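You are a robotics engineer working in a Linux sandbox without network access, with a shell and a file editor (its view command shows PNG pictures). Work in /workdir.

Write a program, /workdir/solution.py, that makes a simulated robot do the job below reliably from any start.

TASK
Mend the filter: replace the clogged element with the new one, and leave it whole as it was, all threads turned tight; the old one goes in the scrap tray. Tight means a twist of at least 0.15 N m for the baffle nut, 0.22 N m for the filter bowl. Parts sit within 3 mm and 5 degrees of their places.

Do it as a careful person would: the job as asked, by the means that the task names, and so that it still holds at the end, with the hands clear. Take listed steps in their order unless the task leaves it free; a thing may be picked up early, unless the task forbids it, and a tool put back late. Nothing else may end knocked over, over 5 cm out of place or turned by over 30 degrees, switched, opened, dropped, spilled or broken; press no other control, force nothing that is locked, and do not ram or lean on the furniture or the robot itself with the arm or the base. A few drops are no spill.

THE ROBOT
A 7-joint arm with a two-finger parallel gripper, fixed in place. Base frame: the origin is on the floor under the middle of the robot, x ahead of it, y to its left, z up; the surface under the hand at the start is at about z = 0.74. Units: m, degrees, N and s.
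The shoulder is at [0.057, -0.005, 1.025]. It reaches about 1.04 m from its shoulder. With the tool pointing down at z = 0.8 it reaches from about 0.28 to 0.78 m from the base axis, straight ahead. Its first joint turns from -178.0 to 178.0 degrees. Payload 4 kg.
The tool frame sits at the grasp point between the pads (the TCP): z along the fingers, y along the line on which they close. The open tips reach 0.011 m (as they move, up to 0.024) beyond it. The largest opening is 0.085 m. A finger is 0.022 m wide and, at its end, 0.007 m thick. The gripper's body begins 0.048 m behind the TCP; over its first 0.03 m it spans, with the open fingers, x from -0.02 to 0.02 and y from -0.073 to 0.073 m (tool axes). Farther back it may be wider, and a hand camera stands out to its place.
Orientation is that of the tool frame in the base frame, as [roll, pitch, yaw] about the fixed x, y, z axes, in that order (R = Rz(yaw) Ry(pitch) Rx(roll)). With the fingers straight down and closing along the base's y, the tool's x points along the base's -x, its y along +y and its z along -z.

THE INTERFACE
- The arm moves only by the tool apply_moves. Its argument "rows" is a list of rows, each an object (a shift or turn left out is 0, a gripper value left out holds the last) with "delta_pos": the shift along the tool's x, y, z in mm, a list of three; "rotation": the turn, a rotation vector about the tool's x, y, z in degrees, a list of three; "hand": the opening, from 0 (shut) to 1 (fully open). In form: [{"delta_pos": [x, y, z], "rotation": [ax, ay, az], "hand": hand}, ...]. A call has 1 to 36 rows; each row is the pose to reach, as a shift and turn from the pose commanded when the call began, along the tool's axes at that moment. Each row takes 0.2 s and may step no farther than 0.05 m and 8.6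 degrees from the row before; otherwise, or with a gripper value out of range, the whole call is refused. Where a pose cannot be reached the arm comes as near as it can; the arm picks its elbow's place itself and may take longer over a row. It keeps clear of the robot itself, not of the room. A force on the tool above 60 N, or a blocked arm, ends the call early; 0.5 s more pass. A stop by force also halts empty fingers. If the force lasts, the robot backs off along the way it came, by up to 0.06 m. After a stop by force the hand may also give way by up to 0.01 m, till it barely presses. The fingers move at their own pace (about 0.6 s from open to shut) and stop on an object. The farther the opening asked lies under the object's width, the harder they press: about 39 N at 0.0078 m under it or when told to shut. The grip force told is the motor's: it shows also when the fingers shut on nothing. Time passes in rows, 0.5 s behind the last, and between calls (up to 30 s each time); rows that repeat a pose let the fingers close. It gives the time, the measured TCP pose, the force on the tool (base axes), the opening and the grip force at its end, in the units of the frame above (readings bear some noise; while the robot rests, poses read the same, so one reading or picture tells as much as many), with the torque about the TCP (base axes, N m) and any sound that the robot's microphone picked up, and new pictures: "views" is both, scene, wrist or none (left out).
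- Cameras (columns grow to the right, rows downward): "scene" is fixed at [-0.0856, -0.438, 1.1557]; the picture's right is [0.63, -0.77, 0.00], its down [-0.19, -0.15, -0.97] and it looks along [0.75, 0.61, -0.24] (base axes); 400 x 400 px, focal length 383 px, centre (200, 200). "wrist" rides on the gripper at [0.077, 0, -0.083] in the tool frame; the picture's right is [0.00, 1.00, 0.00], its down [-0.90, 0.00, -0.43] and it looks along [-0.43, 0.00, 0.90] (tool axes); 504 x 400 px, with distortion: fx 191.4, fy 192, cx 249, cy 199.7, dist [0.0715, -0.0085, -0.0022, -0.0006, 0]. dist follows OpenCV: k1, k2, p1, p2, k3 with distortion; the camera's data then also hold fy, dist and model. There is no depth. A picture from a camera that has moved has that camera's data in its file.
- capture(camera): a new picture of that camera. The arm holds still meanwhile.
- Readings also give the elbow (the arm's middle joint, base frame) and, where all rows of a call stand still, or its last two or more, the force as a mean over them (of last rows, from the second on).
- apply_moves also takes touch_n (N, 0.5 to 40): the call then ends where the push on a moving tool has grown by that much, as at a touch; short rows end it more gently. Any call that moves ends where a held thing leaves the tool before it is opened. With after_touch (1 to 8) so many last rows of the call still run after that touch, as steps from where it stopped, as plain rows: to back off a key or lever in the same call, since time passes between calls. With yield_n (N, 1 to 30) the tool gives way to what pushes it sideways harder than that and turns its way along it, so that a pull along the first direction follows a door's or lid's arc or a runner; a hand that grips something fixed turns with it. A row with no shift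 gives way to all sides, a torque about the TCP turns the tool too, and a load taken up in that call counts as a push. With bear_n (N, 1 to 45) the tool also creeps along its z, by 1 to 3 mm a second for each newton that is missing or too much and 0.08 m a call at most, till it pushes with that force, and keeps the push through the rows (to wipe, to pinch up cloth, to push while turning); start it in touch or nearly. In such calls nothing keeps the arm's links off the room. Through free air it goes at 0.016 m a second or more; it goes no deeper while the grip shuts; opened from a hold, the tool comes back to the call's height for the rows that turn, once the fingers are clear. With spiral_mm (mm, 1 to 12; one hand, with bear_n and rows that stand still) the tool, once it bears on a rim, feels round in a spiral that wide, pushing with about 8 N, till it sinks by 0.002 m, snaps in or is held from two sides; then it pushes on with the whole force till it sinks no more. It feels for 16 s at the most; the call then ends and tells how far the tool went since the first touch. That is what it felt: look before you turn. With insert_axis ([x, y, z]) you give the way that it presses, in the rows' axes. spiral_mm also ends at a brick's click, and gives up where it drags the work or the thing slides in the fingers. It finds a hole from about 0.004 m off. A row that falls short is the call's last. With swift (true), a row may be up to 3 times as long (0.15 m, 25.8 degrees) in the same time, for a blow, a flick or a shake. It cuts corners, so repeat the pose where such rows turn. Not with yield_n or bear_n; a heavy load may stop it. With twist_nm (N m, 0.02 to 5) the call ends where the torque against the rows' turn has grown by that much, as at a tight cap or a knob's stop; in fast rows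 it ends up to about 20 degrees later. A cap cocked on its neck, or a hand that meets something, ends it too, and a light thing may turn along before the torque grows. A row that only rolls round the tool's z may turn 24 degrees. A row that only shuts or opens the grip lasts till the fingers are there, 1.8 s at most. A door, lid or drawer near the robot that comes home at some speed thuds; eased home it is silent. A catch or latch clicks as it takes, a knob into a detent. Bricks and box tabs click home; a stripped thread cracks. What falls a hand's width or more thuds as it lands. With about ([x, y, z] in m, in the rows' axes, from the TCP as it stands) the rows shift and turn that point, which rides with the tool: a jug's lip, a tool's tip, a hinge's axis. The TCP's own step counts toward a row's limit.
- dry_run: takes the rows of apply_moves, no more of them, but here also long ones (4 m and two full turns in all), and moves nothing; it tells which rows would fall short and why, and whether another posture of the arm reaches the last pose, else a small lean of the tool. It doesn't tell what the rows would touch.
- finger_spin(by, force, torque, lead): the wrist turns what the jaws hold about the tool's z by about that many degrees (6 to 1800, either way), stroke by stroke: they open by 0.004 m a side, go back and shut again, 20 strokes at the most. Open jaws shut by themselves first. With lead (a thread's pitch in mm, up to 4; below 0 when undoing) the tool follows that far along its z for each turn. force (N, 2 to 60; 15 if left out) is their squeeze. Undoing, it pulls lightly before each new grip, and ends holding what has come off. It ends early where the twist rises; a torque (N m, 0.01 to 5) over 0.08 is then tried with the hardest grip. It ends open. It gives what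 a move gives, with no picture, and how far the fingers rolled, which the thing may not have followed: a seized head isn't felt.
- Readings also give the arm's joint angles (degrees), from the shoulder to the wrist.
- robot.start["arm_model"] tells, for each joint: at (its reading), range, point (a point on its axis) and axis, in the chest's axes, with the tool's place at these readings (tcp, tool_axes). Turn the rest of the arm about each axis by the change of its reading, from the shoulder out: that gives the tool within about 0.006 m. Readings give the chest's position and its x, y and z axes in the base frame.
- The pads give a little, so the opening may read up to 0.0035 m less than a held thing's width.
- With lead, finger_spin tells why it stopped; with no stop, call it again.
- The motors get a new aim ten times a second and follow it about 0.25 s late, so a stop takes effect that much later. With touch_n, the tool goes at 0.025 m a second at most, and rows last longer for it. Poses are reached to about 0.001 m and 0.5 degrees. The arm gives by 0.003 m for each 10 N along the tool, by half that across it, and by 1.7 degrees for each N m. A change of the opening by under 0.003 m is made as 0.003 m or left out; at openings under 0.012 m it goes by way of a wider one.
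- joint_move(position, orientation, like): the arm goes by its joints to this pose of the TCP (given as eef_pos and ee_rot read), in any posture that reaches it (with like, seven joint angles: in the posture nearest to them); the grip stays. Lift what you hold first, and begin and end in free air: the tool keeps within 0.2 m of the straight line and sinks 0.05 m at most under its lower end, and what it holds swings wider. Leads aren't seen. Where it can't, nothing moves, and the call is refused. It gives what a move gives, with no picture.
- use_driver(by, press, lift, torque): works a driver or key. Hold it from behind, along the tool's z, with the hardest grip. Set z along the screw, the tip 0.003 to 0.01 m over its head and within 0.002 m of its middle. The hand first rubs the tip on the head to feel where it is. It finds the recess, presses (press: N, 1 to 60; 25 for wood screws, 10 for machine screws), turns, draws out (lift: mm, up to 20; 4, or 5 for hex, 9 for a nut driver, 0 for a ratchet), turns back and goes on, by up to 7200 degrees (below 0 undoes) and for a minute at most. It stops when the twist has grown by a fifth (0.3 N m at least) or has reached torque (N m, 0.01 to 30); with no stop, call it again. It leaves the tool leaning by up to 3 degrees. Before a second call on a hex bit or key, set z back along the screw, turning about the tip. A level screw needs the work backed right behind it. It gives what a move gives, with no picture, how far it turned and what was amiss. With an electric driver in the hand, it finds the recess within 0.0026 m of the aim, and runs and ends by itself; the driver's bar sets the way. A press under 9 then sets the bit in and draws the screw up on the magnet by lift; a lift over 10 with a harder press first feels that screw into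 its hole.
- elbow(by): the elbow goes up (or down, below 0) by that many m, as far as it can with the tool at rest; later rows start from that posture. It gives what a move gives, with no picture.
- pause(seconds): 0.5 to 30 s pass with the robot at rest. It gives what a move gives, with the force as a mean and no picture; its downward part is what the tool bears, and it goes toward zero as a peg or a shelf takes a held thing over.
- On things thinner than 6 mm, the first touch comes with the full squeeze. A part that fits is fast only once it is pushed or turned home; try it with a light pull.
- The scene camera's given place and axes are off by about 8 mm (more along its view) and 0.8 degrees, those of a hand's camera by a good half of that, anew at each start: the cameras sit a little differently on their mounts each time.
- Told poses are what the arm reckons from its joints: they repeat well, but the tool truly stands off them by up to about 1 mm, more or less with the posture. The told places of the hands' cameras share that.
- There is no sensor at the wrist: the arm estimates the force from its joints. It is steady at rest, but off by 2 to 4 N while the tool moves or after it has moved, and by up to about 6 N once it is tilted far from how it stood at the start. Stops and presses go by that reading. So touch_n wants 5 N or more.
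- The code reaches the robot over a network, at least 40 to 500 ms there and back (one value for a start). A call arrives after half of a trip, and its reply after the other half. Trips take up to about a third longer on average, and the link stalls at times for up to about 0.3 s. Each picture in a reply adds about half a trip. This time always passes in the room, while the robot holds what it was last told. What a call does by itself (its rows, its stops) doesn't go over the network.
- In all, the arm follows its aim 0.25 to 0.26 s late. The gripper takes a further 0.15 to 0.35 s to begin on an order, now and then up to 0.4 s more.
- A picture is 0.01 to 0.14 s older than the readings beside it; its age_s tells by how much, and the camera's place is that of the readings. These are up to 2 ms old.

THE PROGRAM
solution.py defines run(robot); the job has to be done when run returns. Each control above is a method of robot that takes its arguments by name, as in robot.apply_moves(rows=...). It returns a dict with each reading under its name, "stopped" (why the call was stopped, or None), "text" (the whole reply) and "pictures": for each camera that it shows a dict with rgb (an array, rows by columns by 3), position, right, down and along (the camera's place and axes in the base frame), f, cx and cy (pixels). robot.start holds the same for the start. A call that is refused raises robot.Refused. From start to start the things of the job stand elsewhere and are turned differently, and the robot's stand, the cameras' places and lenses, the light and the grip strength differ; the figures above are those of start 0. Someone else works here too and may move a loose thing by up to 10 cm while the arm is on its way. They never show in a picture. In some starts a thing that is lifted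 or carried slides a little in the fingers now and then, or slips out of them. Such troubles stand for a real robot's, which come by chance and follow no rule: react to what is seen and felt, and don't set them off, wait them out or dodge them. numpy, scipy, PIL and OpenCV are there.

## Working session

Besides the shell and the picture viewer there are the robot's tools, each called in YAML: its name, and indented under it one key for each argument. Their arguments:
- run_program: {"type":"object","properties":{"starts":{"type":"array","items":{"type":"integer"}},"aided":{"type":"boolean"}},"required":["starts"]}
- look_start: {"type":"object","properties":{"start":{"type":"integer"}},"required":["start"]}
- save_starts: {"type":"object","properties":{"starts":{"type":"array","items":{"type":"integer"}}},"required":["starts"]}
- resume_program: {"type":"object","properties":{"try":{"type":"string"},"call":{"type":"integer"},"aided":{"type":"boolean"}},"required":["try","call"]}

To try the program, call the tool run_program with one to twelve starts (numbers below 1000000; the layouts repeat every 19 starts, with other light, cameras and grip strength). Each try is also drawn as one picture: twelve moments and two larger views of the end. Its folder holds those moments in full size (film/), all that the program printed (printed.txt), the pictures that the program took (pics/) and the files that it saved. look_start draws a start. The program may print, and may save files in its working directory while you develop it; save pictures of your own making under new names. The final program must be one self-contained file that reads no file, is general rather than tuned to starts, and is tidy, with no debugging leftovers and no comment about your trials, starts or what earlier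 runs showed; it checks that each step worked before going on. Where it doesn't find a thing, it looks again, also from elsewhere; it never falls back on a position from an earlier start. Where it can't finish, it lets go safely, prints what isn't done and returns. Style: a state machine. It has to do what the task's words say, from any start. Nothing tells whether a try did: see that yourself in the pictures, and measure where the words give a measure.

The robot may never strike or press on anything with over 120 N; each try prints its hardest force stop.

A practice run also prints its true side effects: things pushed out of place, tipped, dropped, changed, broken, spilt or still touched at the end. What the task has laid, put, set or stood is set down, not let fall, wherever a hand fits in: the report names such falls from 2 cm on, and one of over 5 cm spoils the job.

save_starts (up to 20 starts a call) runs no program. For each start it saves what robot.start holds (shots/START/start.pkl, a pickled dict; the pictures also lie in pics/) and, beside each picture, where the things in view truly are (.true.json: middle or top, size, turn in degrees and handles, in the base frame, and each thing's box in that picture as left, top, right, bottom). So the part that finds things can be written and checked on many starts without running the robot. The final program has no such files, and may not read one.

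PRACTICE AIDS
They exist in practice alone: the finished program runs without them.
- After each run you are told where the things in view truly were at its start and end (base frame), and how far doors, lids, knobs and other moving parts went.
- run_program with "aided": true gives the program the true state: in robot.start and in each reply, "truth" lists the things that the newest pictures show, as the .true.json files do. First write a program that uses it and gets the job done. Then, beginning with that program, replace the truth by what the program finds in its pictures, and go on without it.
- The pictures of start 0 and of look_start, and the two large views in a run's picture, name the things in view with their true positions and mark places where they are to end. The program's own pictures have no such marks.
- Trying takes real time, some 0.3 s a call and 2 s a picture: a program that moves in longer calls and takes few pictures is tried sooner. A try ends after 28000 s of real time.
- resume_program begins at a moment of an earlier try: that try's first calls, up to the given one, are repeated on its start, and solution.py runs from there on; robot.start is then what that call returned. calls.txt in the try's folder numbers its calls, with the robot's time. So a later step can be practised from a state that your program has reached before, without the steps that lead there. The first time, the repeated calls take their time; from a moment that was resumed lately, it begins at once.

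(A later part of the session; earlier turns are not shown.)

```bash
cd /workdir; ls runs/019_start1; sed -n 1,180p runs/019_start1/log.txt | cut -c1-260
```

```text
calls.txt
film
film.png
log.txt
pics
printed.txt
shots.pkl
solution.py
1 4 survey [549.9, -100.0, 1119.8, -100.2, -0.3, -0.0] F[1.0, 0.4, -0.9] Tz0.05 op0.0851 j[18, 59, -8, 95, -83] 
2 5 survey [549.9, -99.5, 1080.2, -99.8, 0.4, 0.0] F[2.0, -0.5, -1.5] Tz-0.07 op0.0851 j[18, 66, -8, 88, -82] 
3 5 survey [549.9, -99.5, 1080.2, -99.8, 0.4, 0.0] SHOT0 {'element': ([0.7, -0.088, 0.765], 0), 'filter ': ([0.618, -0.098, 0.846], 0)}
4 8 survey [600.0, -149.5, 1079.4, -9.9, 0.2, 0.3] F[0.9, 1.0, -0.3] Tz0.1 op0.0851 j[0, 49, 0, 95, 6] 
5 8 survey [600.0, -149.5, 1079.4, -9.9, 0.2, 0.3] SHOT1 {'element': ([0.7, -0.088, 0.765], 0), 'filter ': ([0.618, -0.098, 0.846], 0)}
6 11 survey [599.0, 150.6, 1081.9, 10.2, 0.1, 0.1] F[0.9, 0.0, -0.5] Tz-0.06 op0.0851 j[-6, 49, 3, 95, -7] 
7 11 survey [599.0, 150.6, 1081.9, 10.2, 0.1, 0.1] SHOT2 {'element': ([0.7, -0.088, 0.765], 0), 'filter ': ([0.618, -0.098, 0.846], 0)}
8 14 survey [579.0, 150.5, 1081.7, 100.0, 0.3, -0.1] F[2.2, 0.0, -1.5] Tz0.05 op0.0851 j[-25, 55, 14, 93, 75] 
9 14 survey [579.0, 150.5, 1081.7, 100.0, 0.3, -0.1] SHOT3 {'element': ([0.7, -0.088, 0.765], 0), 'filter ': ([0.618, -0.098, 0.846], 0)}
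10 18 calibrate [618.3, -97.9, 1079.8, 109.9, 0.6, -0.1] F[2.2, -0.8, -2.1] Tz0.06 op0.0851 j[-25, 47, 15, 96, 112] 
11 19 calibrate [618.1, -97.6, 994.2, 110.3, 0.5, 0.2] F[2.0, 0.2, -1.6] Tz0.11 op0.0851 j[-25, 61, 15, 82, 110] 
12 19 calibrate [618.1, -97.6, 994.2, 110.3, 0.5, 0.2] SHOT4 {'element': ([0.7, -0.088, 0.765], 0), 'filter ': ([0.618, -0.098, 0.846], 0)}
13 22 calibrate [618.4, -97.3, 993.7, -9.7, 0.4, -0.1] F[3.8, 1.2, 0.2] Tz0.03 op0.0851 j[64, 64, -42, 91, 27] 
14 22 calibrate [618.4, -97.3, 993.7, -9.7, 0.4, -0.1] SHOT5 {'element': ([0.7, -0.088, 0.765], 0), 'filter ': ([0.618, -0.098, 0.846], 0)}
15 24 calibrate [618.0, -97.5, 993.5, -130.0, 0.2, -0.1] F[3.2, 0.0, -1.8] Tz0.03 op0.0851 j[87, 64, -59, 101, -85] 
16 24 calibrate [618.0, -97.5, 993.5, -130.0, 0.2, -0.1] SHOT6 {'element': ([0.7, -0.088, 0.765], 0), 'filter ': ([0.618, -0.098, 0.846], 0)}
17 26 calibrate [618.4, -97.3, 929.9, -129.8, 0.2, -0.1] F[1.5, 2.0, 0.7] Tz0.14 op0.0851 j[85, 72, -62, 95, -81] 
18 26 calibrate [618.4, -97.3, 929.9, -129.8, 0.2, -0.1] SHOT7 {'element': ([0.7, -0.088, 0.765], 0), 'filter ': ([0.618, -0.098, 0.846], 0)}
19 28 calibrate [618.3, -97.2, 930.0, -9.8, 0.3, 0.0] F[-0.1, -0.4, -1.7] Tz-0.08 op0.0851 j[-10, 69, 7, 70, -4] 
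20 28 calibrate [618.3, -97.2, 930.0, -9.8, 0.3, 0.0] SHOT8 {'element': ([0.7, -0.088, 0.765], 0), 'filter ': ([0.618, -0.098, 0.846], 0)}
21 31 calibrate [617.6, -97.3, 930.2, 110.4, 0.1, 0.0] F[1.3, 0.7, -0.7] Tz0.01 op0.0851 j[-72, 68, 54, 87, 86] 
22 31 calibrate [617.6, -97.3, 930.2, 110.4, 0.1, 0.0] SHOT9 {'element': ([0.7, -0.088, 0.765], 0), 'filter ': ([0.618, -0.098, 0.846], 0)}
23 34 travel<height_on_filter<first_sight [618.8, -97.5, 944.3, 80.0, 0.2, 0.2] F[2.0, 1.5, -1.9] Tz-0.03 op0.0851 j[-67, 66, 49, 86, 59] 
24 35 trim<height_on_filter<first_sight [618.9, -98.9, 944.0, 80.1, 0.2, 0.2] F[2.2, 2.5, -1.5] Tz-0.03 op0.0851 j[-67, 66, 49, 86, 59] 
25 35 look<height_on_filter<first_sight [618.9, -98.9, 944.0, 80.1, 0.2, 0.2] SHOT10 {'element': ([0.7, -0.088, 0.765], 0), 'filter ': ([0.618, -0.098, 0.846], 0)}
26 41 travel<grip_on_filter<take_off [619.4, -98.5, 934.0, -134.7, 0.0, -0.3] F[-1.0, -0.3, 0.2] Tz0.08 op0.0851 j[-20, 69, 14, 72, -134] 
27 42 fingers<grip_on_filter<take_off [619.4, -98.5, 934.1, -134.7, 0.0, -0.3] F[-0.8, -0.3, 0.1] Tz0.09 op0.0784 j[-20, 69, 14, 72, -134] 
28 46 grip_on_filter<take_off<remove [619.3, -99.1, 861.9, -134.7, 0.1, -0.2] F[2.4, -0.4, 0.6] Tz-0.03 op0.0781 j[-20, 75, 16, 62, -136] 
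29 48 fingers<close_on<grip_on_filter [618.7, -98.2, 862.5, -134.7, 0.1, -0.1] F[-0.5, 0.7, 2.0] Tz-0.08 op0.0528 j[-20, 75, 16, 62, -136] 
30 54 take_off<remove [618.4, -98.4, 864.1, 115.2, 0.1, -0.0] F[-1.5, 4.6, -8.5] Tz-0.03 op0.0528 j[-77, 74, 64, 85, 86] 
31 55 fingers<regrip<take_off [618.4, -98.5, 864.2, 115.2, 0.1, -0.0] F[0.7, 2.6, -2.0] Tz-0.03 op0.0685 j[-77, 74, 64, 85, 86] 
32 60 regrip<take_off<remove [619.4, -98.9, 862.8, -135.0, 0.1, -0.2] F[0.7, -0.4, 1.7] Tz-0.02 op0.0685 j[62, 77, -50, 76, -91] 
33 62 fingers<close_on<regrip [618.7, -98.1, 863.3, -134.9, 0.2, -0.1] F[-0.5, -0.3, 1.3] Tz-0.01 op0.0531 j[62, 77, -49, 76, -91] 
34 66 take_off<remove [618.8, -98.8, 865.6, 115.3, -0.0, -0.2] F[-2.7, 1.6, -8.6] Tz-0.09 op0.0531 j[-60, 74, 49, 75, 93] 
35 68 fingers<regrip<take_off [618.9, -98.9, 865.8, 115.5, -0.0, -0.2] F[1.0, 0.9, -2.0] Tz-0.12 op0.0688 j[-60, 74, 49, 74, 93] 
36 73 regrip<take_off<remove [619.6, -98.7, 864.0, -134.7, 0.0, -0.3] F[2.3, 0.9, -1.1] Tz0.05 op0.0688 j[66, 77, -52, 77, -90] 
37 74 fingers<close_on<regrip [618.7, -98.0, 864.4, -134.6, 0.2, -0.2] F[-1.2, 2.2, -1.0] Tz0.01 op0.0536 j[66, 77, -52, 78, -90] 
38 79 take_off<remove [618.8, -99.1, 866.9, 115.1, 0.1, -0.2] F[-2.2, 1.5, -8.2] Tz0.02 op0.0536 j[-60, 74, 49, 75, 93] 
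39 81 fingers<regrip<take_off [619.0, -99.4, 867.2, 115.1, 0.0, -0.3] F[0.0, -0.3, 0.1] Tz0.05 op0.068 j[-60, 74, 49, 75, 93] 
40 85 regrip<take_off<remove [619.6, -98.5, 865.5, -134.9, 0.0, -0.1] F[1.9, 1.5, -0.4] Tz0.03 op0.068 j[66, 76, -52, 78, -90] 
41 87 fingers<close_on<regrip [619.0, -97.8, 866.6, -134.7, 0.2, 0.1] F[-0.7, 1.2, 0.9] Tz-0.02 op0.0536 j[66, 76, -52, 78, -90] 
42 92 take_off<remove [618.9, -99.2, 869.0, 115.1, -0.0, -0.2] F[-1.6, 1.0, -9.7] Tz0.0 op0.0536 j[-60, 74, 49, 75, 93] 
43 94 fingers<regrip<take_off [619.0, -99.2, 869.2, 115.1, 0.0, -0.3] F[0.8, 1.7, -1.8] Tz-0.03 op0.068 j[-60, 74, 49, 75, 93] 
44 98 regrip<take_off<remove [619.5, -98.6, 866.8, -134.9, -0.1, -0.1] F[2.4, 1.4, -1.1] Tz-0.02 op0.068 j[66, 76, -52, 78, -90] 
45 100 fingers<close_on<regrip [619.1, -97.9, 867.9, -134.8, -0.0, -0.0] F[0.2, 2.4, 0.1] Tz-0.05 op0.0541 j[66, 76, -52, 78, -90] 
46 105 take_off<remove [619.8, -99.0, 873.3, 114.9, 0.1, -0.0] F[-1.5, 1.8, -1.7] Tz-0.07 op0.0541 j[-60, 73, 49, 76, 93] 
47 107 take_off<remove [619.3, -98.6, 894.4, 114.9, 0.2, -0.1] F[0.0, 1.2, -3.6] Tz-0.09 op0.0541 j[-60, 71, 47, 78, 94] 
48 108 travel<land<set_aside [619.2, -98.8, 944.0, 114.9, 0.2, -0.1] F[2.8, 0.6, -4.0] Tz-0.17 op0.0541 j[-61, 67, 44, 84, 97] 
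49 111 travel<land<set_aside [560.5, -210.2, 829.6, 112.3, 0.0, -0.1] F[0.4, 0.8, -1.9] Tz0.1 op0.0541 j[-58, 82, 51, 68, 99] 
50 114 land<set_aside<remove [560.9, -210.2, 811.2, 112.3, 0.0, -0.1] F[1.4, 0.8, 2.0] Tz0.27 op0.0541 j[-57, 82, 52, 66, 98] ["stopped in row 8: the force on the tool changed by as much as was asked; the commanded pose now lies on the row's line, as far alo"]
51 115 fingers<release<land [560.9, -210.2, 811.2, 112.3, 0.0, -0.1] F[1.8, 1.2, 2.3] Tz0.27 op0.076 j[-57, 82, 52, 66, 98] 
52 116 release<land<set_aside [560.4, -210.7, 893.8, 112.4, 0.0, -0.1] F[1.7, 0.4, -1.7] Tz-0.04 op0.076 j[-60, 78, 46, 75, 102] 
53 118 fingers<release<land [560.4, -210.7, 893.5, 112.3, 0.0, -0.1] F[1.6, 0.5, -1.8] Tz-0.04 op0.0851 j[-60, 78, 46, 75, 102] 
54 119 travel<look_at<locate [560.5, -209.7, 937.4, 112.3, 0.0, -0.1] F[0.5, -0.8, -2.5] Tz-0.02 op0.0851 j[-63, 74, 44, 80, 104] 
55 119 look<look_at<locate [560.5, -209.7, 937.4, 112.3, 0.0, -0.1] SHOT11 {'element': ([0.7, -0.088, 0.765], 0), 'baffle ': ([0.618, -0.098, 0.852], 0), 'filter ': ([0.56, -0.209, 0.793], 0), 'clogged': ([0.618, -0.098, 0.817], 0)}
56 122 travel<height_on_filter<first_sight [618.6, -98.6, 906.7, 80.0, 0.1, 0.2] F[0.8, 0.5, -0.2] Tz-0.02 op0.0851 j[-53, 70, 40, 76, 64] 
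57 122 look<height_on_filter<first_sight [618.6, -98.6, 906.7, 80.0, 0.1, 0.2] SHOT12 {'element': ([0.7, -0.088, 0.765], 0), 'baffle ': ([0.618, -0.098, 0.852], 0), 'filter ': ([0.56, -0.209, 0.793], 0), 'clogged': ([0.618, -0.098, 0.817], 0)}
58 128 travel<grip_on_filter<take_off [619.1, -98.8, 900.4, -135.0, -0.0, -0.3] F[1.5, 0.6, -0.5] Tz0.03 op0.0851 j[-1, 73, 0, 66, -125] 
59 129 fingers<grip_on_filter<take_off [619.0, -98.9, 900.4, -135.0, -0.0, -0.3] F[1.5, 0.8, -0.7] Tz0.03 op0.052 j[-1, 73, 0, 66, -125] 
60 131 grip_on_filter<take_off<remove [618.4, -99.0, 871.2, -135.0, -0.0, -0.3] F[4.1, 0.4, 1.1] Tz0.24 op0.052 j[-2, 75, 2, 61, -126] 
61 132 trim<grip_on_filter<take_off [619.3, -98.0, 872.5, -135.0, -0.1, 0.4] F[3.7, -0.4, -0.8] Tz0.07 op0.052 j[-2, 74, 2, 63, -126] 
62 133 trim<grip_on_filter<take_off [619.1, -99.0, 870.7, -135.0, 0.3, 0.1] F[2.9, -0.6, 0.2] Tz0.11 op0.052 j[-2, 74, 1, 62, -126] 
63 135 fingers<close_on<grip_on_filter [618.4, -98.7, 870.9, -134.9, 0.2, 0.1] F[-1.2, 0.1, -0.1] Tz0.15 op0.028 j[-2, 74, 1, 62, -126] 
64 140 take_off<remove [618.2, -98.2, 872.2, 115.4, 0.3, -0.1] F[-0.1, 2.0, -9.3] Tz0.1 op0.028 j[-65, 73, 53, 78, 91] 
65 142 fingers<regrip<take_off [618.3, -98.4, 872.4, 115.5, 0.3, -0.2] F[0.5, 0.9, -2.3] Tz0.06 op0.0419 j[-65, 73, 53, 78, 91] 
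66 147 regrip<take_off<remove [618.9, -99.0, 871.4, -134.9, -0.1, -0.1] F[1.5, 0.8, -2.0] Tz-0.04 op0.0419 j[66, 76, -51, 78, -90] 
67 148 fingers<close_on<regrip [618.4, -98.6, 871.4, -134.9, 0.0, 0.0] F[-0.5, 1.8, -1.8] Tz-0.01 op0.0275 j[66, 76, -51, 78, -90] 
68 153 take_off<remove [618.6, -98.6, 873.0, 115.3, 0.4, 0.1] F[-2.1, 2.9, -7.9] Tz-0.07 op0.0272 j[-57, 73, 46, 74, 95] 
69 154 fingers<regrip<take_off [618.9, -98.8, 873.3, 115.4, 0.4, -0.0] F[-0.3, 0.2, -1.0] Tz-0.04 op0.0413 j[-56, 73, 46, 74, 96] 
70 159 regrip<take_off<remove [619.0, -99.2, 871.8, -135.1, 0.2, -0.4] F[1.9, 0.0, -0.3] Tz0.1 op0.0413 j[64, 76, -50, 77, -91] 
71 160 fingers<close_on<regrip [618.3, -98.6, 872.3, -135.0, 0.4, -0.2] F[-0.4, 0.2, -0.5] Tz0.16 op0.0275 j[64, 76, -50, 77, -91] 
72 165 take_off<remove [618.7, -98.6, 873.8, 115.4, 0.1, -0.0] F[-3.0, 2.5, -9.7] Tz0.09 op0.0275 j[-62, 73, 50, 76, 93] 
73 167 fingers<regrip<take_off [618.9, -98.9, 874.2, 115.8, 0.2, -0.1] F[1.5, 0.7, -1.6] Tz0.11 op0.0416 j[-62, 73, 50, 76, 93] 
74 171 regrip<take_off<remove [618.8, -99.1, 872.8, -134.9, -0.1, -0.1] F[0.9, 1.1, -1.1] Tz0.1 op0.0416 j[67, 76, -52, 79, -90] 
75 173 fingers<close_on<regrip [618.5, -98.3, 873.0, -134.8, -0.1, -0.1] F[-1.5, 3.0, -1.7] Tz0.08 op0.028 j[67, 76, -52, 79, -90] 
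76 178 take_off<remove [618.6, -98.7, 874.8, 115.6, 0.2, 0.1] F[-3.2, 4.6, -9.7] Tz-0.06 op0.028 j[-62, 73, 50, 77, 93] 
77 180 fingers<regrip<take_off [618.8, -98.9, 875.0, 115.6, 0.2, -0.0] F[1.4, -1.0, -0.6] Tz-0.08 op0.0419 j[-62, 73, 50, 77, 93] 
78 184 regrip<take_off<remove [619.1, -99.3, 873.6, -135.0, 0.1, 0.1] F[1.8, 1.8, -1.2] Tz-0.04 op0.0419 j[67, 76, -52, 80, -90] 
79 186 fingers<close_on<regrip [618.5, -98.3, 873.8, -135.0, 0.1, 0.1] F[0.2, 2.7, -0.9] Tz-0.13 op0.0272 j[67, 76, -52, 80, -90] 
80 191 take_off<remove [618.8, -98.9, 875.7, 115.4, 0.3, 0.1] F[-1.4, 3.4, -10.0] Tz-0.01 op0.0272 j[-62, 73, 50, 77, 93] 
81 193 fingers<regrip<take_off [618.9, -99.1, 875.9, 115.8, 0.3, 0.0] F[2.7, 2.1, -2.5] Tz-0.04 op0.0413 j[-62, 73, 50, 77, 94] 
82 197 regrip<take_off<remove [618.8, -99.1, 874.2, -135.0, 0.1, -0.1] F[2.2, -0.5, -2.6] Tz0.11 op0.0413 j[68, 76, -52, 79, -90] 
83 198 fingers<close_on<regrip [618.4, -98.6, 874.3, -134.9, 0.3, 0.0] F[-0.9, -0.1, -2.3] Tz0.12 op0.0275 j[67, 76, -52, 80, -90] 
84 203 take_off<remove [618.7, -98.6, 875.9, 115.3, 0.1, -0.0] F[-1.0, 2.2, -11.2] Tz-0.03 op0.0275 j[-62, 73, 50, 77, 93] 
85 205 fingers<regrip<take_off [618.8, -98.7, 876.1, 115.6, 0.2, -0.1] F[3.6, 0.9, -2.4] Tz0.02 op0.0416 j[-62, 73, 50, 77, 93] 
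86 209 regrip<take_off<remove [619.3, -98.7, 875.2, -135.0, 0.2, -0.2] F[1.3, 0.3, -0.2] Tz0.03 op0.0416 j[68, 76, -53, 80, -90] 
87 211 fingers<close_on<regrip [618.8, -98.1, 875.5, -135.0, 0.3, -0.1] F[-1.7, 1.5, 0.2] Tz0.01 op0.028 j[67, 76, -52, 80, -90] 
88 216 take_off<remove [618.6, -98.9, 877.2, 115.1, 0.1, 0.0] F[-0.1, 2.3, -9.8] Tz0.03 op0.028 j[-62, 73, 50, 77, 93] 
89 218 fingers<regrip<take_off [618.7, -99.0, 877.3, 115.1, 0.1, -0.0] F[0.5, 1.0, -0.3] Tz0.0 op0.0416 j[-62, 73, 50, 77, 93] 
90 223 regrip<take_off<remove [619.3, -99.2, 875.5, -135.1, -0.1, -0.1] F[2.1, 0.5, -0.8] Tz-0.02 op0.0416 j[68, 76, -52, 80, -90] 
91 224 fingers<close_on<regrip [618.7, -98.1, 875.9, -135.0, 0.1, 0.3] F[1.2, 2.2, 1.0] Tz-0.06 op0.0269 j[67, 76, -52, 80, -90] 
92 229 take_off<remove [618.8, -99.1, 877.6, 115.3, 0.1, 0.0] F[1.7, 2.9, -9.9] Tz-0.01 op0.0269 j[-62, 73, 50, 77, 93] 
93 231 fingers<regrip<take_off [619.0, -99.3, 877.8, 115.6, 0.1, -0.0] F[4.4, 1.0, -1.6] Tz-0.02 op0.0413 j[-62, 73, 50, 77, 93] 
94 236 regrip<take_off<remove [619.4, -98.6, 877.3, -135.0, 0.2, -0.1] F[2.2, -1.1, -2.3] Tz-0.06 op0.0413 j[67, 76, -52, 80, -90] 
95 237 fingers<close_on<regrip [618.3, -98.6, 876.7, -135.0, 0.4, 0.1] F[0.6, 0.7, -1.7] Tz-0.05 op0.028 j[67, 76, -52, 80, -90] 
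96 242 take_off<remove [619.6, -99.2, 882.8, 115.1, 0.2, -0.0] F[1.4, 1.0, -0.7] Tz-0.07 op0.028 j[-62, 72, 49, 78, 93] 
97 243 take_off<remove [619.1, -98.7, 902.2, 115.1, 0.3, 0.1] F[3.0, 1.9, -3.2] Tz0.01 op0.028 j[-62, 70, 48, 80, 94] 
98 247 travel<land<set_aside [520.0, -30.4, 789.0, 104.0, 0.0, -0.1] F[1.1, 1.7, 0.2] Tz0.09 op0.028 j[-55, 101, 54, 55, 62] 
99 249 land<set_aside<remove [520.1, -30.4, 770.2, 104.0, 0.0, -0.1] F[2.0, 0.1, 1.6] Tz0.13 op0.028 j[-54, 102, 57, 53, 60] ["stopped in row 8: the force on the tool changed by as much as was asked; the commanded pose now lies on the row's line, as far alo"]
100 250 fingers<release<land [520.0, -30.4, 770.3, 104.1, 0.0, -0.1] F[1.8, -0.2, 1.2] Tz0.13 op0.0496 j[-54, 102, 57, 53, 60] 
101 252 release<land<set_aside [520.0, -30.2, 809.2, 104.1, 0.0, -0.2] F[2.3, 1.3, -2.5] Tz-0.07 op0.0496 j[-57, 101, 52, 57, 64] 
102 253 fingers<release<land [520.0, -30.2, 809.1, 104.1, 0.0, -0.2] F[2.2, 1.0, -2.6] Tz-0.07 op0.0851 j[-57, 101, 52, 57, 64] 
103 254 travel<look_at<locate [519.8, -30.6, 850.2, 101.2, 0.3, 0.1] F[0.1, 1.6, -1.5] Tz-0.08 op0.0851 j[-59, 98, 47, 62, 65] 
104 254 look<look_at<locate [519.8, -30.6, 850.2, 101.2, 0.3, 0.1] SHOT13 {'element': ([0.7, -0.088, 0.765], 0), 'baffle ': ([0.52, -0.03, 0.75], 0), 'filter ': ([0.56, -0.209, 0.793], 0), 'clogged': ([0.618, -0.098, 0.817], 0)}
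105 257 travel<height_on_filter<first_sight [619.2, -98.8, 886.8, 79.9, 0.1, 0.1] F[1.1, 0.8, -1.3] Tz-0.05 op0.0851 j[-53, 72, 42, 74, 62] 
106 257 look<height_on_filter<first_sight [619.2, -98.8, 886.8, 79.9, 0.1, 0.1] SHOT14 {'element': ([0.7, -0.088, 0.765], 0), 'baffle ': ([0.52, -0.03, 0.75], 0), 'filter ': ([0.56, -0.209, 0.793], 0), 'clogged': ([0.618, -0.098, 0.817], 0)}
107 258 travel<grip_on_filter<take_off [619.2, -98.9, 879.2, 80.0, 0.1, 0.1] F[3.3, 2.1, 0.9] Tz0.11 op0.0851 j[-52, 72, 42, 73, 62] 
108 259 fingers<grip_on_filter<take_off [619.1, -98.8, 879.5, 80.0, 0.1, 0.1] F[2.6, 2.2, 0.8] Tz0.12 op0.0531 j[-52, 72, 42, 73, 62] 
109 262 grip_on_filter<take_off<scrap [619.1, -99.1, 841.7, 80.0, 0.1, 0.1] F[1.8, -0.5, 2.2] Tz0.14 op0.0531 j[-52, 75, 45, 69, 60] 
110 264 fingers<close_on<grip_on_filter [618.9, -99.0, 841.8, 80.0, 0.1, 0.1] F[2.0, -0.8, 2.3] Tz0.12 op0.0296 j[-52, 75, 45, 69, 60] 
111 266 take_off<scrap [618.8, -99.2, 862.0, 80.0, 0.1, 0.1] F[2.7, -0.3, -1.2] Tz-0.14 op0.0296 j[-52, 74, 43, 71, 61] 
112 267 travel<look_at<locate [618.7, -99.1, 919.4, 80.0, 0.1, 0.1] F[1.2, 0.9, -2.0] Tz-0.18 op0.0296 j[-54, 69, 40, 78, 64] 
113 270 travel<look_at<locate [621.2, 76.0, 865.0, 82.7, 0.3, -0.0] F[1.7, 2.3, -1.5] Tz-0.1 op0.0296 j[-52, 74, 42, 71, 46] 
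114 270 look<look_at<locate [621.2, 76.0, 865.0, 82.7, 0.3, -0.0] SHOT15 {'element': ([0.7, -0.088, 0.765], 0), 'baffle ': ([0.52, -0.03, 0.75], 0), 'filter ': ([0.56, -0.209, 0.793], 0), 'clogged': ([0.621, 0.077, 0.84], 0)}
115 272 travel<scrap [620.4, 77.3, 838.9, 82.7, 0.3, -0.0] F[1.8, 0.7, 0.5] Tz0.02 op0.0296 j[-50, 76, 44, 68, 45] 
116 272 look<scrap [620.4, 77.3, 838.9, 82.7, 0.3, -0.0] SHOT16 {'element': ([0.7, -0.088, 0.765], 0), 'baffle ': ([0.52, -0.03, 0.75], 0), 'filter ': ([0.56, -0.209, 0.793], 0), 'clogged': ([0.62, 0.078, 0.814], 0)}
117 274 travel<land<scrap [620.5, 77.3, 814.4, 82.7, 0.3, -0.0] F[1.4, 0.7, 0.4] Tz0.16 op0.0296 j[-50, 77, 46, 65, 44] 
118 276 land<scrap [620.4, 78.0, 793.7, 82.7, 0.3, -0.0] F[2.5, -0.5, 0.4] Tz0.13 op0.0296 j[-49, 78, 46, 63, 43] ["stopped in row 10: the force on the tool changed by as much as was asked; the commanded pose now lies on the row's line, as far al"]
119 278 fingers<release<land [620.4, 77.9, 793.7, 82.7, 0.3, -0.0] F[2.6, -0.7, -0.2] Tz0.13 op0.0509 j[-49, 78, 46, 63, 43] 
120 279 release<land<scrap [620.4, 77.2, 841.8, 82.7, 0.3, -0.0] F[0.7, -1.1, -1.5] Tz-0.03 op0.0509 j[-50, 76, 43, 68, 46] 
121 280 fingers<release<land [620.4, 77.3, 841.7, 82.7, 0.3, -0.0] F[0.6, -1.0, -1.0] Tz-0.03 op0.0851 j[-50, 76, 43, 68, 46] 
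122 282 travel<look_at<locate [620.8, 77.9, 884.6, 83.2, -0.2, 0.1] F[2.1, 1.1, -1.6] Tz0.06 op0.0851 j[-52, 72, 41, 73, 48] 
123 282 look<look_at<locate [620.8, 77.9, 884.6, 83.2, -0.2, 0.1] SHOT17 {'element': ([0.7, -0.088, 0.765], 0), 'baffle ': ([0.52, -0.03, 0.75], 0), 'filter ': ([0.56, -0.209, 0.793], 0), 'clogged': ([0.62, 0.079, 0.769], 0)}
124 283 travel<look_at<locate [620.4, 77.3, 915.1, 83.2, -0.2, 0.1] F[1.2, -0.1, -1.3] Tz0.02 op0.0851 j[-53, 70, 40, 77, 49] 
125 283 look<look_at<locate [620.4, 77.3, 915.1, 83.2, -0.2, 0.1] SHOT18 {'element': ([0.7, -0.088, 0.765], 0), 'baffle ': ([0.52, -0.03, 0.75], 0), 'filter ': ([0.56, -0.209, 0.793], 0), 'clogged': ([0.62, 0.079, 0.769], 0)}
126 286 travel<look_at<locate [702.7, -90.1, 880.4, 97.1, -0.0, 0.1] F[1.7, 0.8, -0.9] Tz0.06 op0.0851 j[-53, 48, 46, 84, 85] 
127 286 look<look_at<locate [702.7, -90.1, 880.4, 97.1, -0.0, 0.1] SHOT19 {'element': ([0.7, -0.088, 0.765], 0), 'baffle ': ([0.52, -0.03, 0.75], 0), 'filter ': ([0.56, -0.209, 0.793], 0)}
128 287 fingers<pick<install [702.7, -89.9, 880.6, 97.1, -0.0, 0.1] F[1.6, 0.9, -1.0] Tz0.06 op0.0851 j[-53, 48, 46, 84, 85] 
129 291 travel<pick<install [701.9, -89.8, 828.6, 22.2, -0.2, 0.1] F[2.1, 1.5, 1.2] Tz0.09 op0.0851 j[-39, 52, 36, 74, 13] 
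130 292 trim<pick<install [701.9, -88.9, 827.9, 22.2, -0.2, 0.1] F[1.4, 0.9, -0.1] Tz0.05 op0.0851 j[-40, 52, 37, 75, 12] 
131 292 look<pick<install [701.9, -88.9, 827.9, 22.2, -0.2, 0.1] SHOT20 {'element': ([0.7, -0.088, 0.765], 0), 'filter ': ([0.56, -0.209, 0.793], 0), 'clogged': ([0.62, 0.079, 0.769], 0)}
132 294 fingers<pick<install [701.8, -88.9, 827.7, 22.2, -0.2, 0.1] F[1.4, 0.9, 0.0] Tz0.05 op0.0531 j[-40, 52, 37, 75, 12] 
133 295 pick<install [700.7, -89.4, 815.0, 22.2, -0.2, 0.1] F[2.1, 0.7, -0.8] Tz0.04 op0.0531 j[-40, 54, 37, 73, 12] 
134 297 pick<install [701.0, -88.3, 789.2, 22.2, -0.1, 0.2] F[1.9, 1.6, 1.1] Tz0.15 op0.0531 j[-39, 55, 38, 70, 11] 
135 298 trim<pick<install [700.2, -89.0, 790.6, 21.7, 0.3, -0.2] F[3.1, 2.8, 0.0] Tz0.04 op0.0531 j[-39, 55, 37, 70, 11] 
136 299 trim<pick<install [700.3, -89.0, 789.7, 22.2, -0.4, -0.3] F[3.4, 1.5, -0.4] Tz0.05 op0.0531 j[-39, 56, 38, 70, 11] 
137 301 fingers<close_on<pick [700.3, -89.0, 789.8, 22.2, -0.4, -0.3] F[3.3, 1.6, -0.4] Tz0.04 op0.0291 j[-39, 56, 38, 70, 11] 
138 302 travel<put_on<install [701.0, -88.0, 855.5, 22.3, -0.2, -0.1] F[1.2, -0.4, -2.0] Tz-0.16 op0.0291 j[-40, 51, 35, 77, 13] 
139 305 travel<put_on<install [619.6, -98.5, 918.8, 22.3, -0.2, -0.1] F[3.1, 0.8, -0.2] Tz-0.11 op0.0291 j[-43, 70, 32, 74, 11] 
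140 305 look<put_on<install [619.6, -98.5, 918.8, 22.3, -0.2, -0.1] SHOT21 {'element': ([0.619, -0.098, 0.894], 0), 'baffle ': ([0.52, -0.03, 0.75], 0), 'filter ': ([0.56, -0.209, 0.793], 0), 'clogged': ([0.62, 0.079, 0.769], 0)}
141 310 put_on<install [618.9, -98.5, 852.7, 22.3, -0.2, -0.1] F[2.5, 1.8, -0.2] Tz-0.03 op0.0291 j[-42, 75, 35, 66, 8] ["stopped in row 25: the force on the tool changed by as much as was asked; the commanded pose now lies on the row's line, as far al"]
142 312 fingers<release<install [618.9, -98.5, 852.7, 22.3, -0.2, -0.1] F[2.7, 1.5, -0.3] Tz-0.03 op0.0512 j[-42, 75, 35, 66, 8] 
143 313 release<install [618.7, -98.7, 901.0, 22.3, -0.2, -0.1] F[2.0, -2.8, -1.6] Tz-0.03 op0.0512 j[-43, 71, 33, 72, 10] 
144 314 fingers<release<install [618.8, -98.5, 901.1, 22.3, -0.2, -0.1] F[2.3, -2.7, -1.7] Tz-0.02 op0.0851 j[-43, 71, 33, 72, 10] 
145 317 travel<height_on_filter<install [619.4, -99.1, 886.9, 79.9, 0.1, -0.1] F[2.2, 1.6, -0.3] Tz0.03 op0.0851 j[-54, 72, 43, 74, 62] 
146 317 look<height_on_filter<install [619.4, -99.1, 886.9, 79.9, 0.1, -0.1] SHOT22 {'element': ([0.618, -0.098, 0.817], 0), 'baffle ': ([0.52, -0.03, 0.75], 0), 'filter ': ([0.56, -0.209, 0.793], 0)}
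>>> The new element is not home and tight; it comes off for another go.
147 318 travel<grip_on_filter<take_off [619.5, -99.0, 882.4, 79.9, 0.1, -0.1] F[1.9, 0.8, -1.1] Tz0.15 op0.0851 j[-54, 72, 43, 74, 61] 
148 320 fingers<grip_on_filter<take_off [619.6, -99.0, 882.5, 79.9, 0.1, -0.1] F[2.0, 0.7, -1.3] Tz0.14 op0.0531 j[-54, 72, 43, 74, 61] 
149 322 grip_on_filter<take_off<install [619.6, -99.1, 844.7, 79.9, 0.1, -0.1] F[1.8, -0.9, 1.6] Tz0.17 op0.0531 j[-53, 75, 46, 70, 59] 
150 324 fingers<close_on<grip_on_filter [619.3, -99.0, 844.9, 79.9, 0.1, -0.0] F[1.2, -0.1, 1.9] Tz0.15 op0.0291 j[-53, 75, 46, 70, 60] 
151 326 take_off<install [619.3, -99.2, 864.9, 79.9, 0.1, -0.1] F[0.6, -0.3, -2.2] Tz-0.1 op0.0291 j[-54, 74, 44, 72, 60] 
152 327 travel<land<set_aside [619.1, -98.7, 918.7, 79.9, 0.1, -0.1] F[1.0, 1.8, -1.2] Tz0.02 op0.0291 j[-55, 69, 41, 78, 63] 
153 330 travel<land<set_aside [500.2, -90.1, 809.8, 85.0, -0.1, -0.1] F[3.8, -0.3, -0.5] Tz0.14 op0.0291 j[-54, 103, 50, 54, 53] 
154 332 land<set_aside<install [499.9, -90.4, 792.9, 85.0, -0.0, -0.1] F[0.9, 1.1, 0.1] Tz0.15 op0.0291 j[-52, 104, 52, 52, 52] ["stopped in row 8: the force on the tool changed by as much as was asked; the commanded pose now lies on the row's line, as far alo
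155 334 fingers<release<land [499.9, -90.4, 792.9, 85.0, -0.0, -0.1] F[1.0, 0.9, -0.3] Tz0.16 op0.0512 j[-52, 104, 52, 52, 52] 
156 335 release<land<set_aside [499.7, -89.9, 840.6, 85.0, -0.1, -0.1] F[1.2, 0.1, -0.3] Tz-0.1 op0.0512 j[-56, 102, 46, 58, 56] 
157 336 fingers<release<land [499.7, -90.0, 840.8, 85.0, -0.0, -0.1] F[1.3, 0.3, -0.4] Tz-0.1 op0.0851 j[-56, 102, 46, 58, 56] 
158 338 travel<look_at<locate [500.7, -90.1, 880.1, 93.4, -0.1, -0.0] F[2.2, 1.3, -1.6] Tz0.0 op0.0851 j[-61, 99, 44, 64, 66] 
159 338 look<look_at<locate [500.7, -90.1, 880.1, 93.4, -0.1, -0.0] SHOT23 {'element': ([0.499, -0.09, 0.765], 0), 'baffle ': ([0.52, -0.03, 0.75], 0), 'filter ': ([0.56, -0.209, 0.793], 0), 'clogged': ([0.62, 0.079, 0.769], 0)}
160 338 fingers<pick<install [500.7, -90.0, 879.9, 93.4, -0.1, 0.1] F[2.2, 1.3, -2.0] Tz0.0 op0.0851 j[-61, 99, 44, 64, 66] 
161 341 travel<pick<install [501.0, -90.4, 827.5, 93.4, -0.1, 0.1] F[2.8, -0.2, -0.5] Tz0.08 op0.0851 j[-57, 102, 49, 58, 62] 
162 341 look<pick<install [501.0, -90.4, 827.5, 93.4, -0.1, 0.1] SHOT24 {'element': ([0.499, -0.09, 0.765], 0), 'baffle ': ([0.52, -0.03, 0.75], 0), 'filter ': ([0.56, -0.209, 0.793], 0)}
163 342 fingers<pick<install [501.0, -90.5, 827.6, 93.4, -0.1, -0.0] F[3.0, -0.2, -0.4] Tz0.07 op0.0531 j[-57, 102, 49, 58, 62] 
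164 344 pick<install [501.4, -90.3, 814.6, 93.4, -0.1, 0.1] F[0.2, 0.5, -1.3] Tz0.05 op0.0531 j[-56, 102, 51, 56, 61] 
165 346 pick<install [501.0, -90.2, 789.6, 93.4, -0.1, 0.1] F[0.2, 1.9, 0.2] Tz0.15 op0.0531 j[-53, 104, 53, 53, 59] 
166 347 fingers<close_on<pick [501.0, -90.3, 789.7, 93.4, -0.1, 0.1] F[0.2, 2.0, 0.1] Tz0.15 op0.0296 j[-53, 104, 53, 53, 59] 
167 348 travel<put_on<install [501.2, -90.2, 801.8, 93.4, -0.1, 0.1] F[0.7, 2.6, -0.6] Tz-0.07 op0.0296 j[-54, 103, 52, 54, 60] 
168 351 travel<put_on<install [619.3, -98.5, 918.2, 93.4, -0.1, 0.1] F[2.7, 1.5, -1.0] Tz-0.04 op0.0296 j[-59, 69, 44, 80, 75] 
169 352 trim<put_on<install [619.3, -98.6, 919.4, 93.4, -0.1, 0.1] F[2.8, 1.4, -1.5] Tz-0.05 op0.0296 j[-59, 69, 44, 80, 75] 
170 352 look<put_on<install [619.3, -98.6, 919.4, 93.4, -0.1, 0.1] SHOT25 {'element': ([0.619, -0.098, 0.895], 0), 'baffle ': ([0.52, -0.03, 0.75], 0), 'filter ': ([0.56, -0.209, 0.793], 0), 'clogged': ([0.62, 0.079, 0.769], 0)}
171 358 put_on<install [619.5, -98.3, 853.0, 93.4, -0.1, 0.1] F[1.8, 0.8, 0.2] Tz0.01 op0.0296 j[-55, 74, 47, 72, 72] ["stopped in row 25: the force on the tool changed by as much as was asked; the commanded pose now lies on the row's line, as far al"]
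172 359 fingers<release<install [619.6, -98.2, 853.0, 93.4, -0.1, 0.1] F[2.1, 0.6, 0.2] Tz0.01 op0.0515 j[-55, 74, 47, 72, 72] 
173 360 release<install [619.1, -98.6, 901.4, 93.4, -0.1, 0.1] F[2.7, 0.1, 0.4] Tz-0.1 op0.0515 j[-57, 71, 44, 77, 75] 
174 361 fingers<release<install [619.1, -98.7, 901.3, 93.4, -0.1, 0.1] F[2.7, -0.1, 0.4] Tz-0.1 op0.0851 j[-57, 71, 44, 77, 75] 
175 363 travel<height_on_filter<install [619.4, -99.2, 887.2, 80.2, 0.2, -0.0] F[2.2, 1.3, 0.6] Tz-0.01 op0.0851 j[-53, 72, 42, 74, 62] 
176 363 look<height_on_filter<install [619.4, -99.2, 887.2, 80.2, 0.2, -0.0] SHOT26 {'element': ([0.618, -0.098, 0.817], 0), 'baffle ': ([0.52, -0.03, 0.75], 0), 'filter ': ([0.56, -0.209, 0.793], 0)}
>>> The new element is not home and tight; it comes off for another go.
177 364 travel<grip_on_filter<take_off [619.6, -99.3, 883.4, 80.3, 0.2, -0.0] F[2.0, 1.6, -0.1] Tz0.08 op0.0851 j[-53, 72, 42, 74, 62] 
178 366 fingers<grip_on_filter<take_off [619.6, -99.3, 883.4, 80.3, 0.2, -0.0] F[2.1, 1.6, 0.0] Tz0.08 op0.0531 j[-53, 72, 42, 74, 62] 
```

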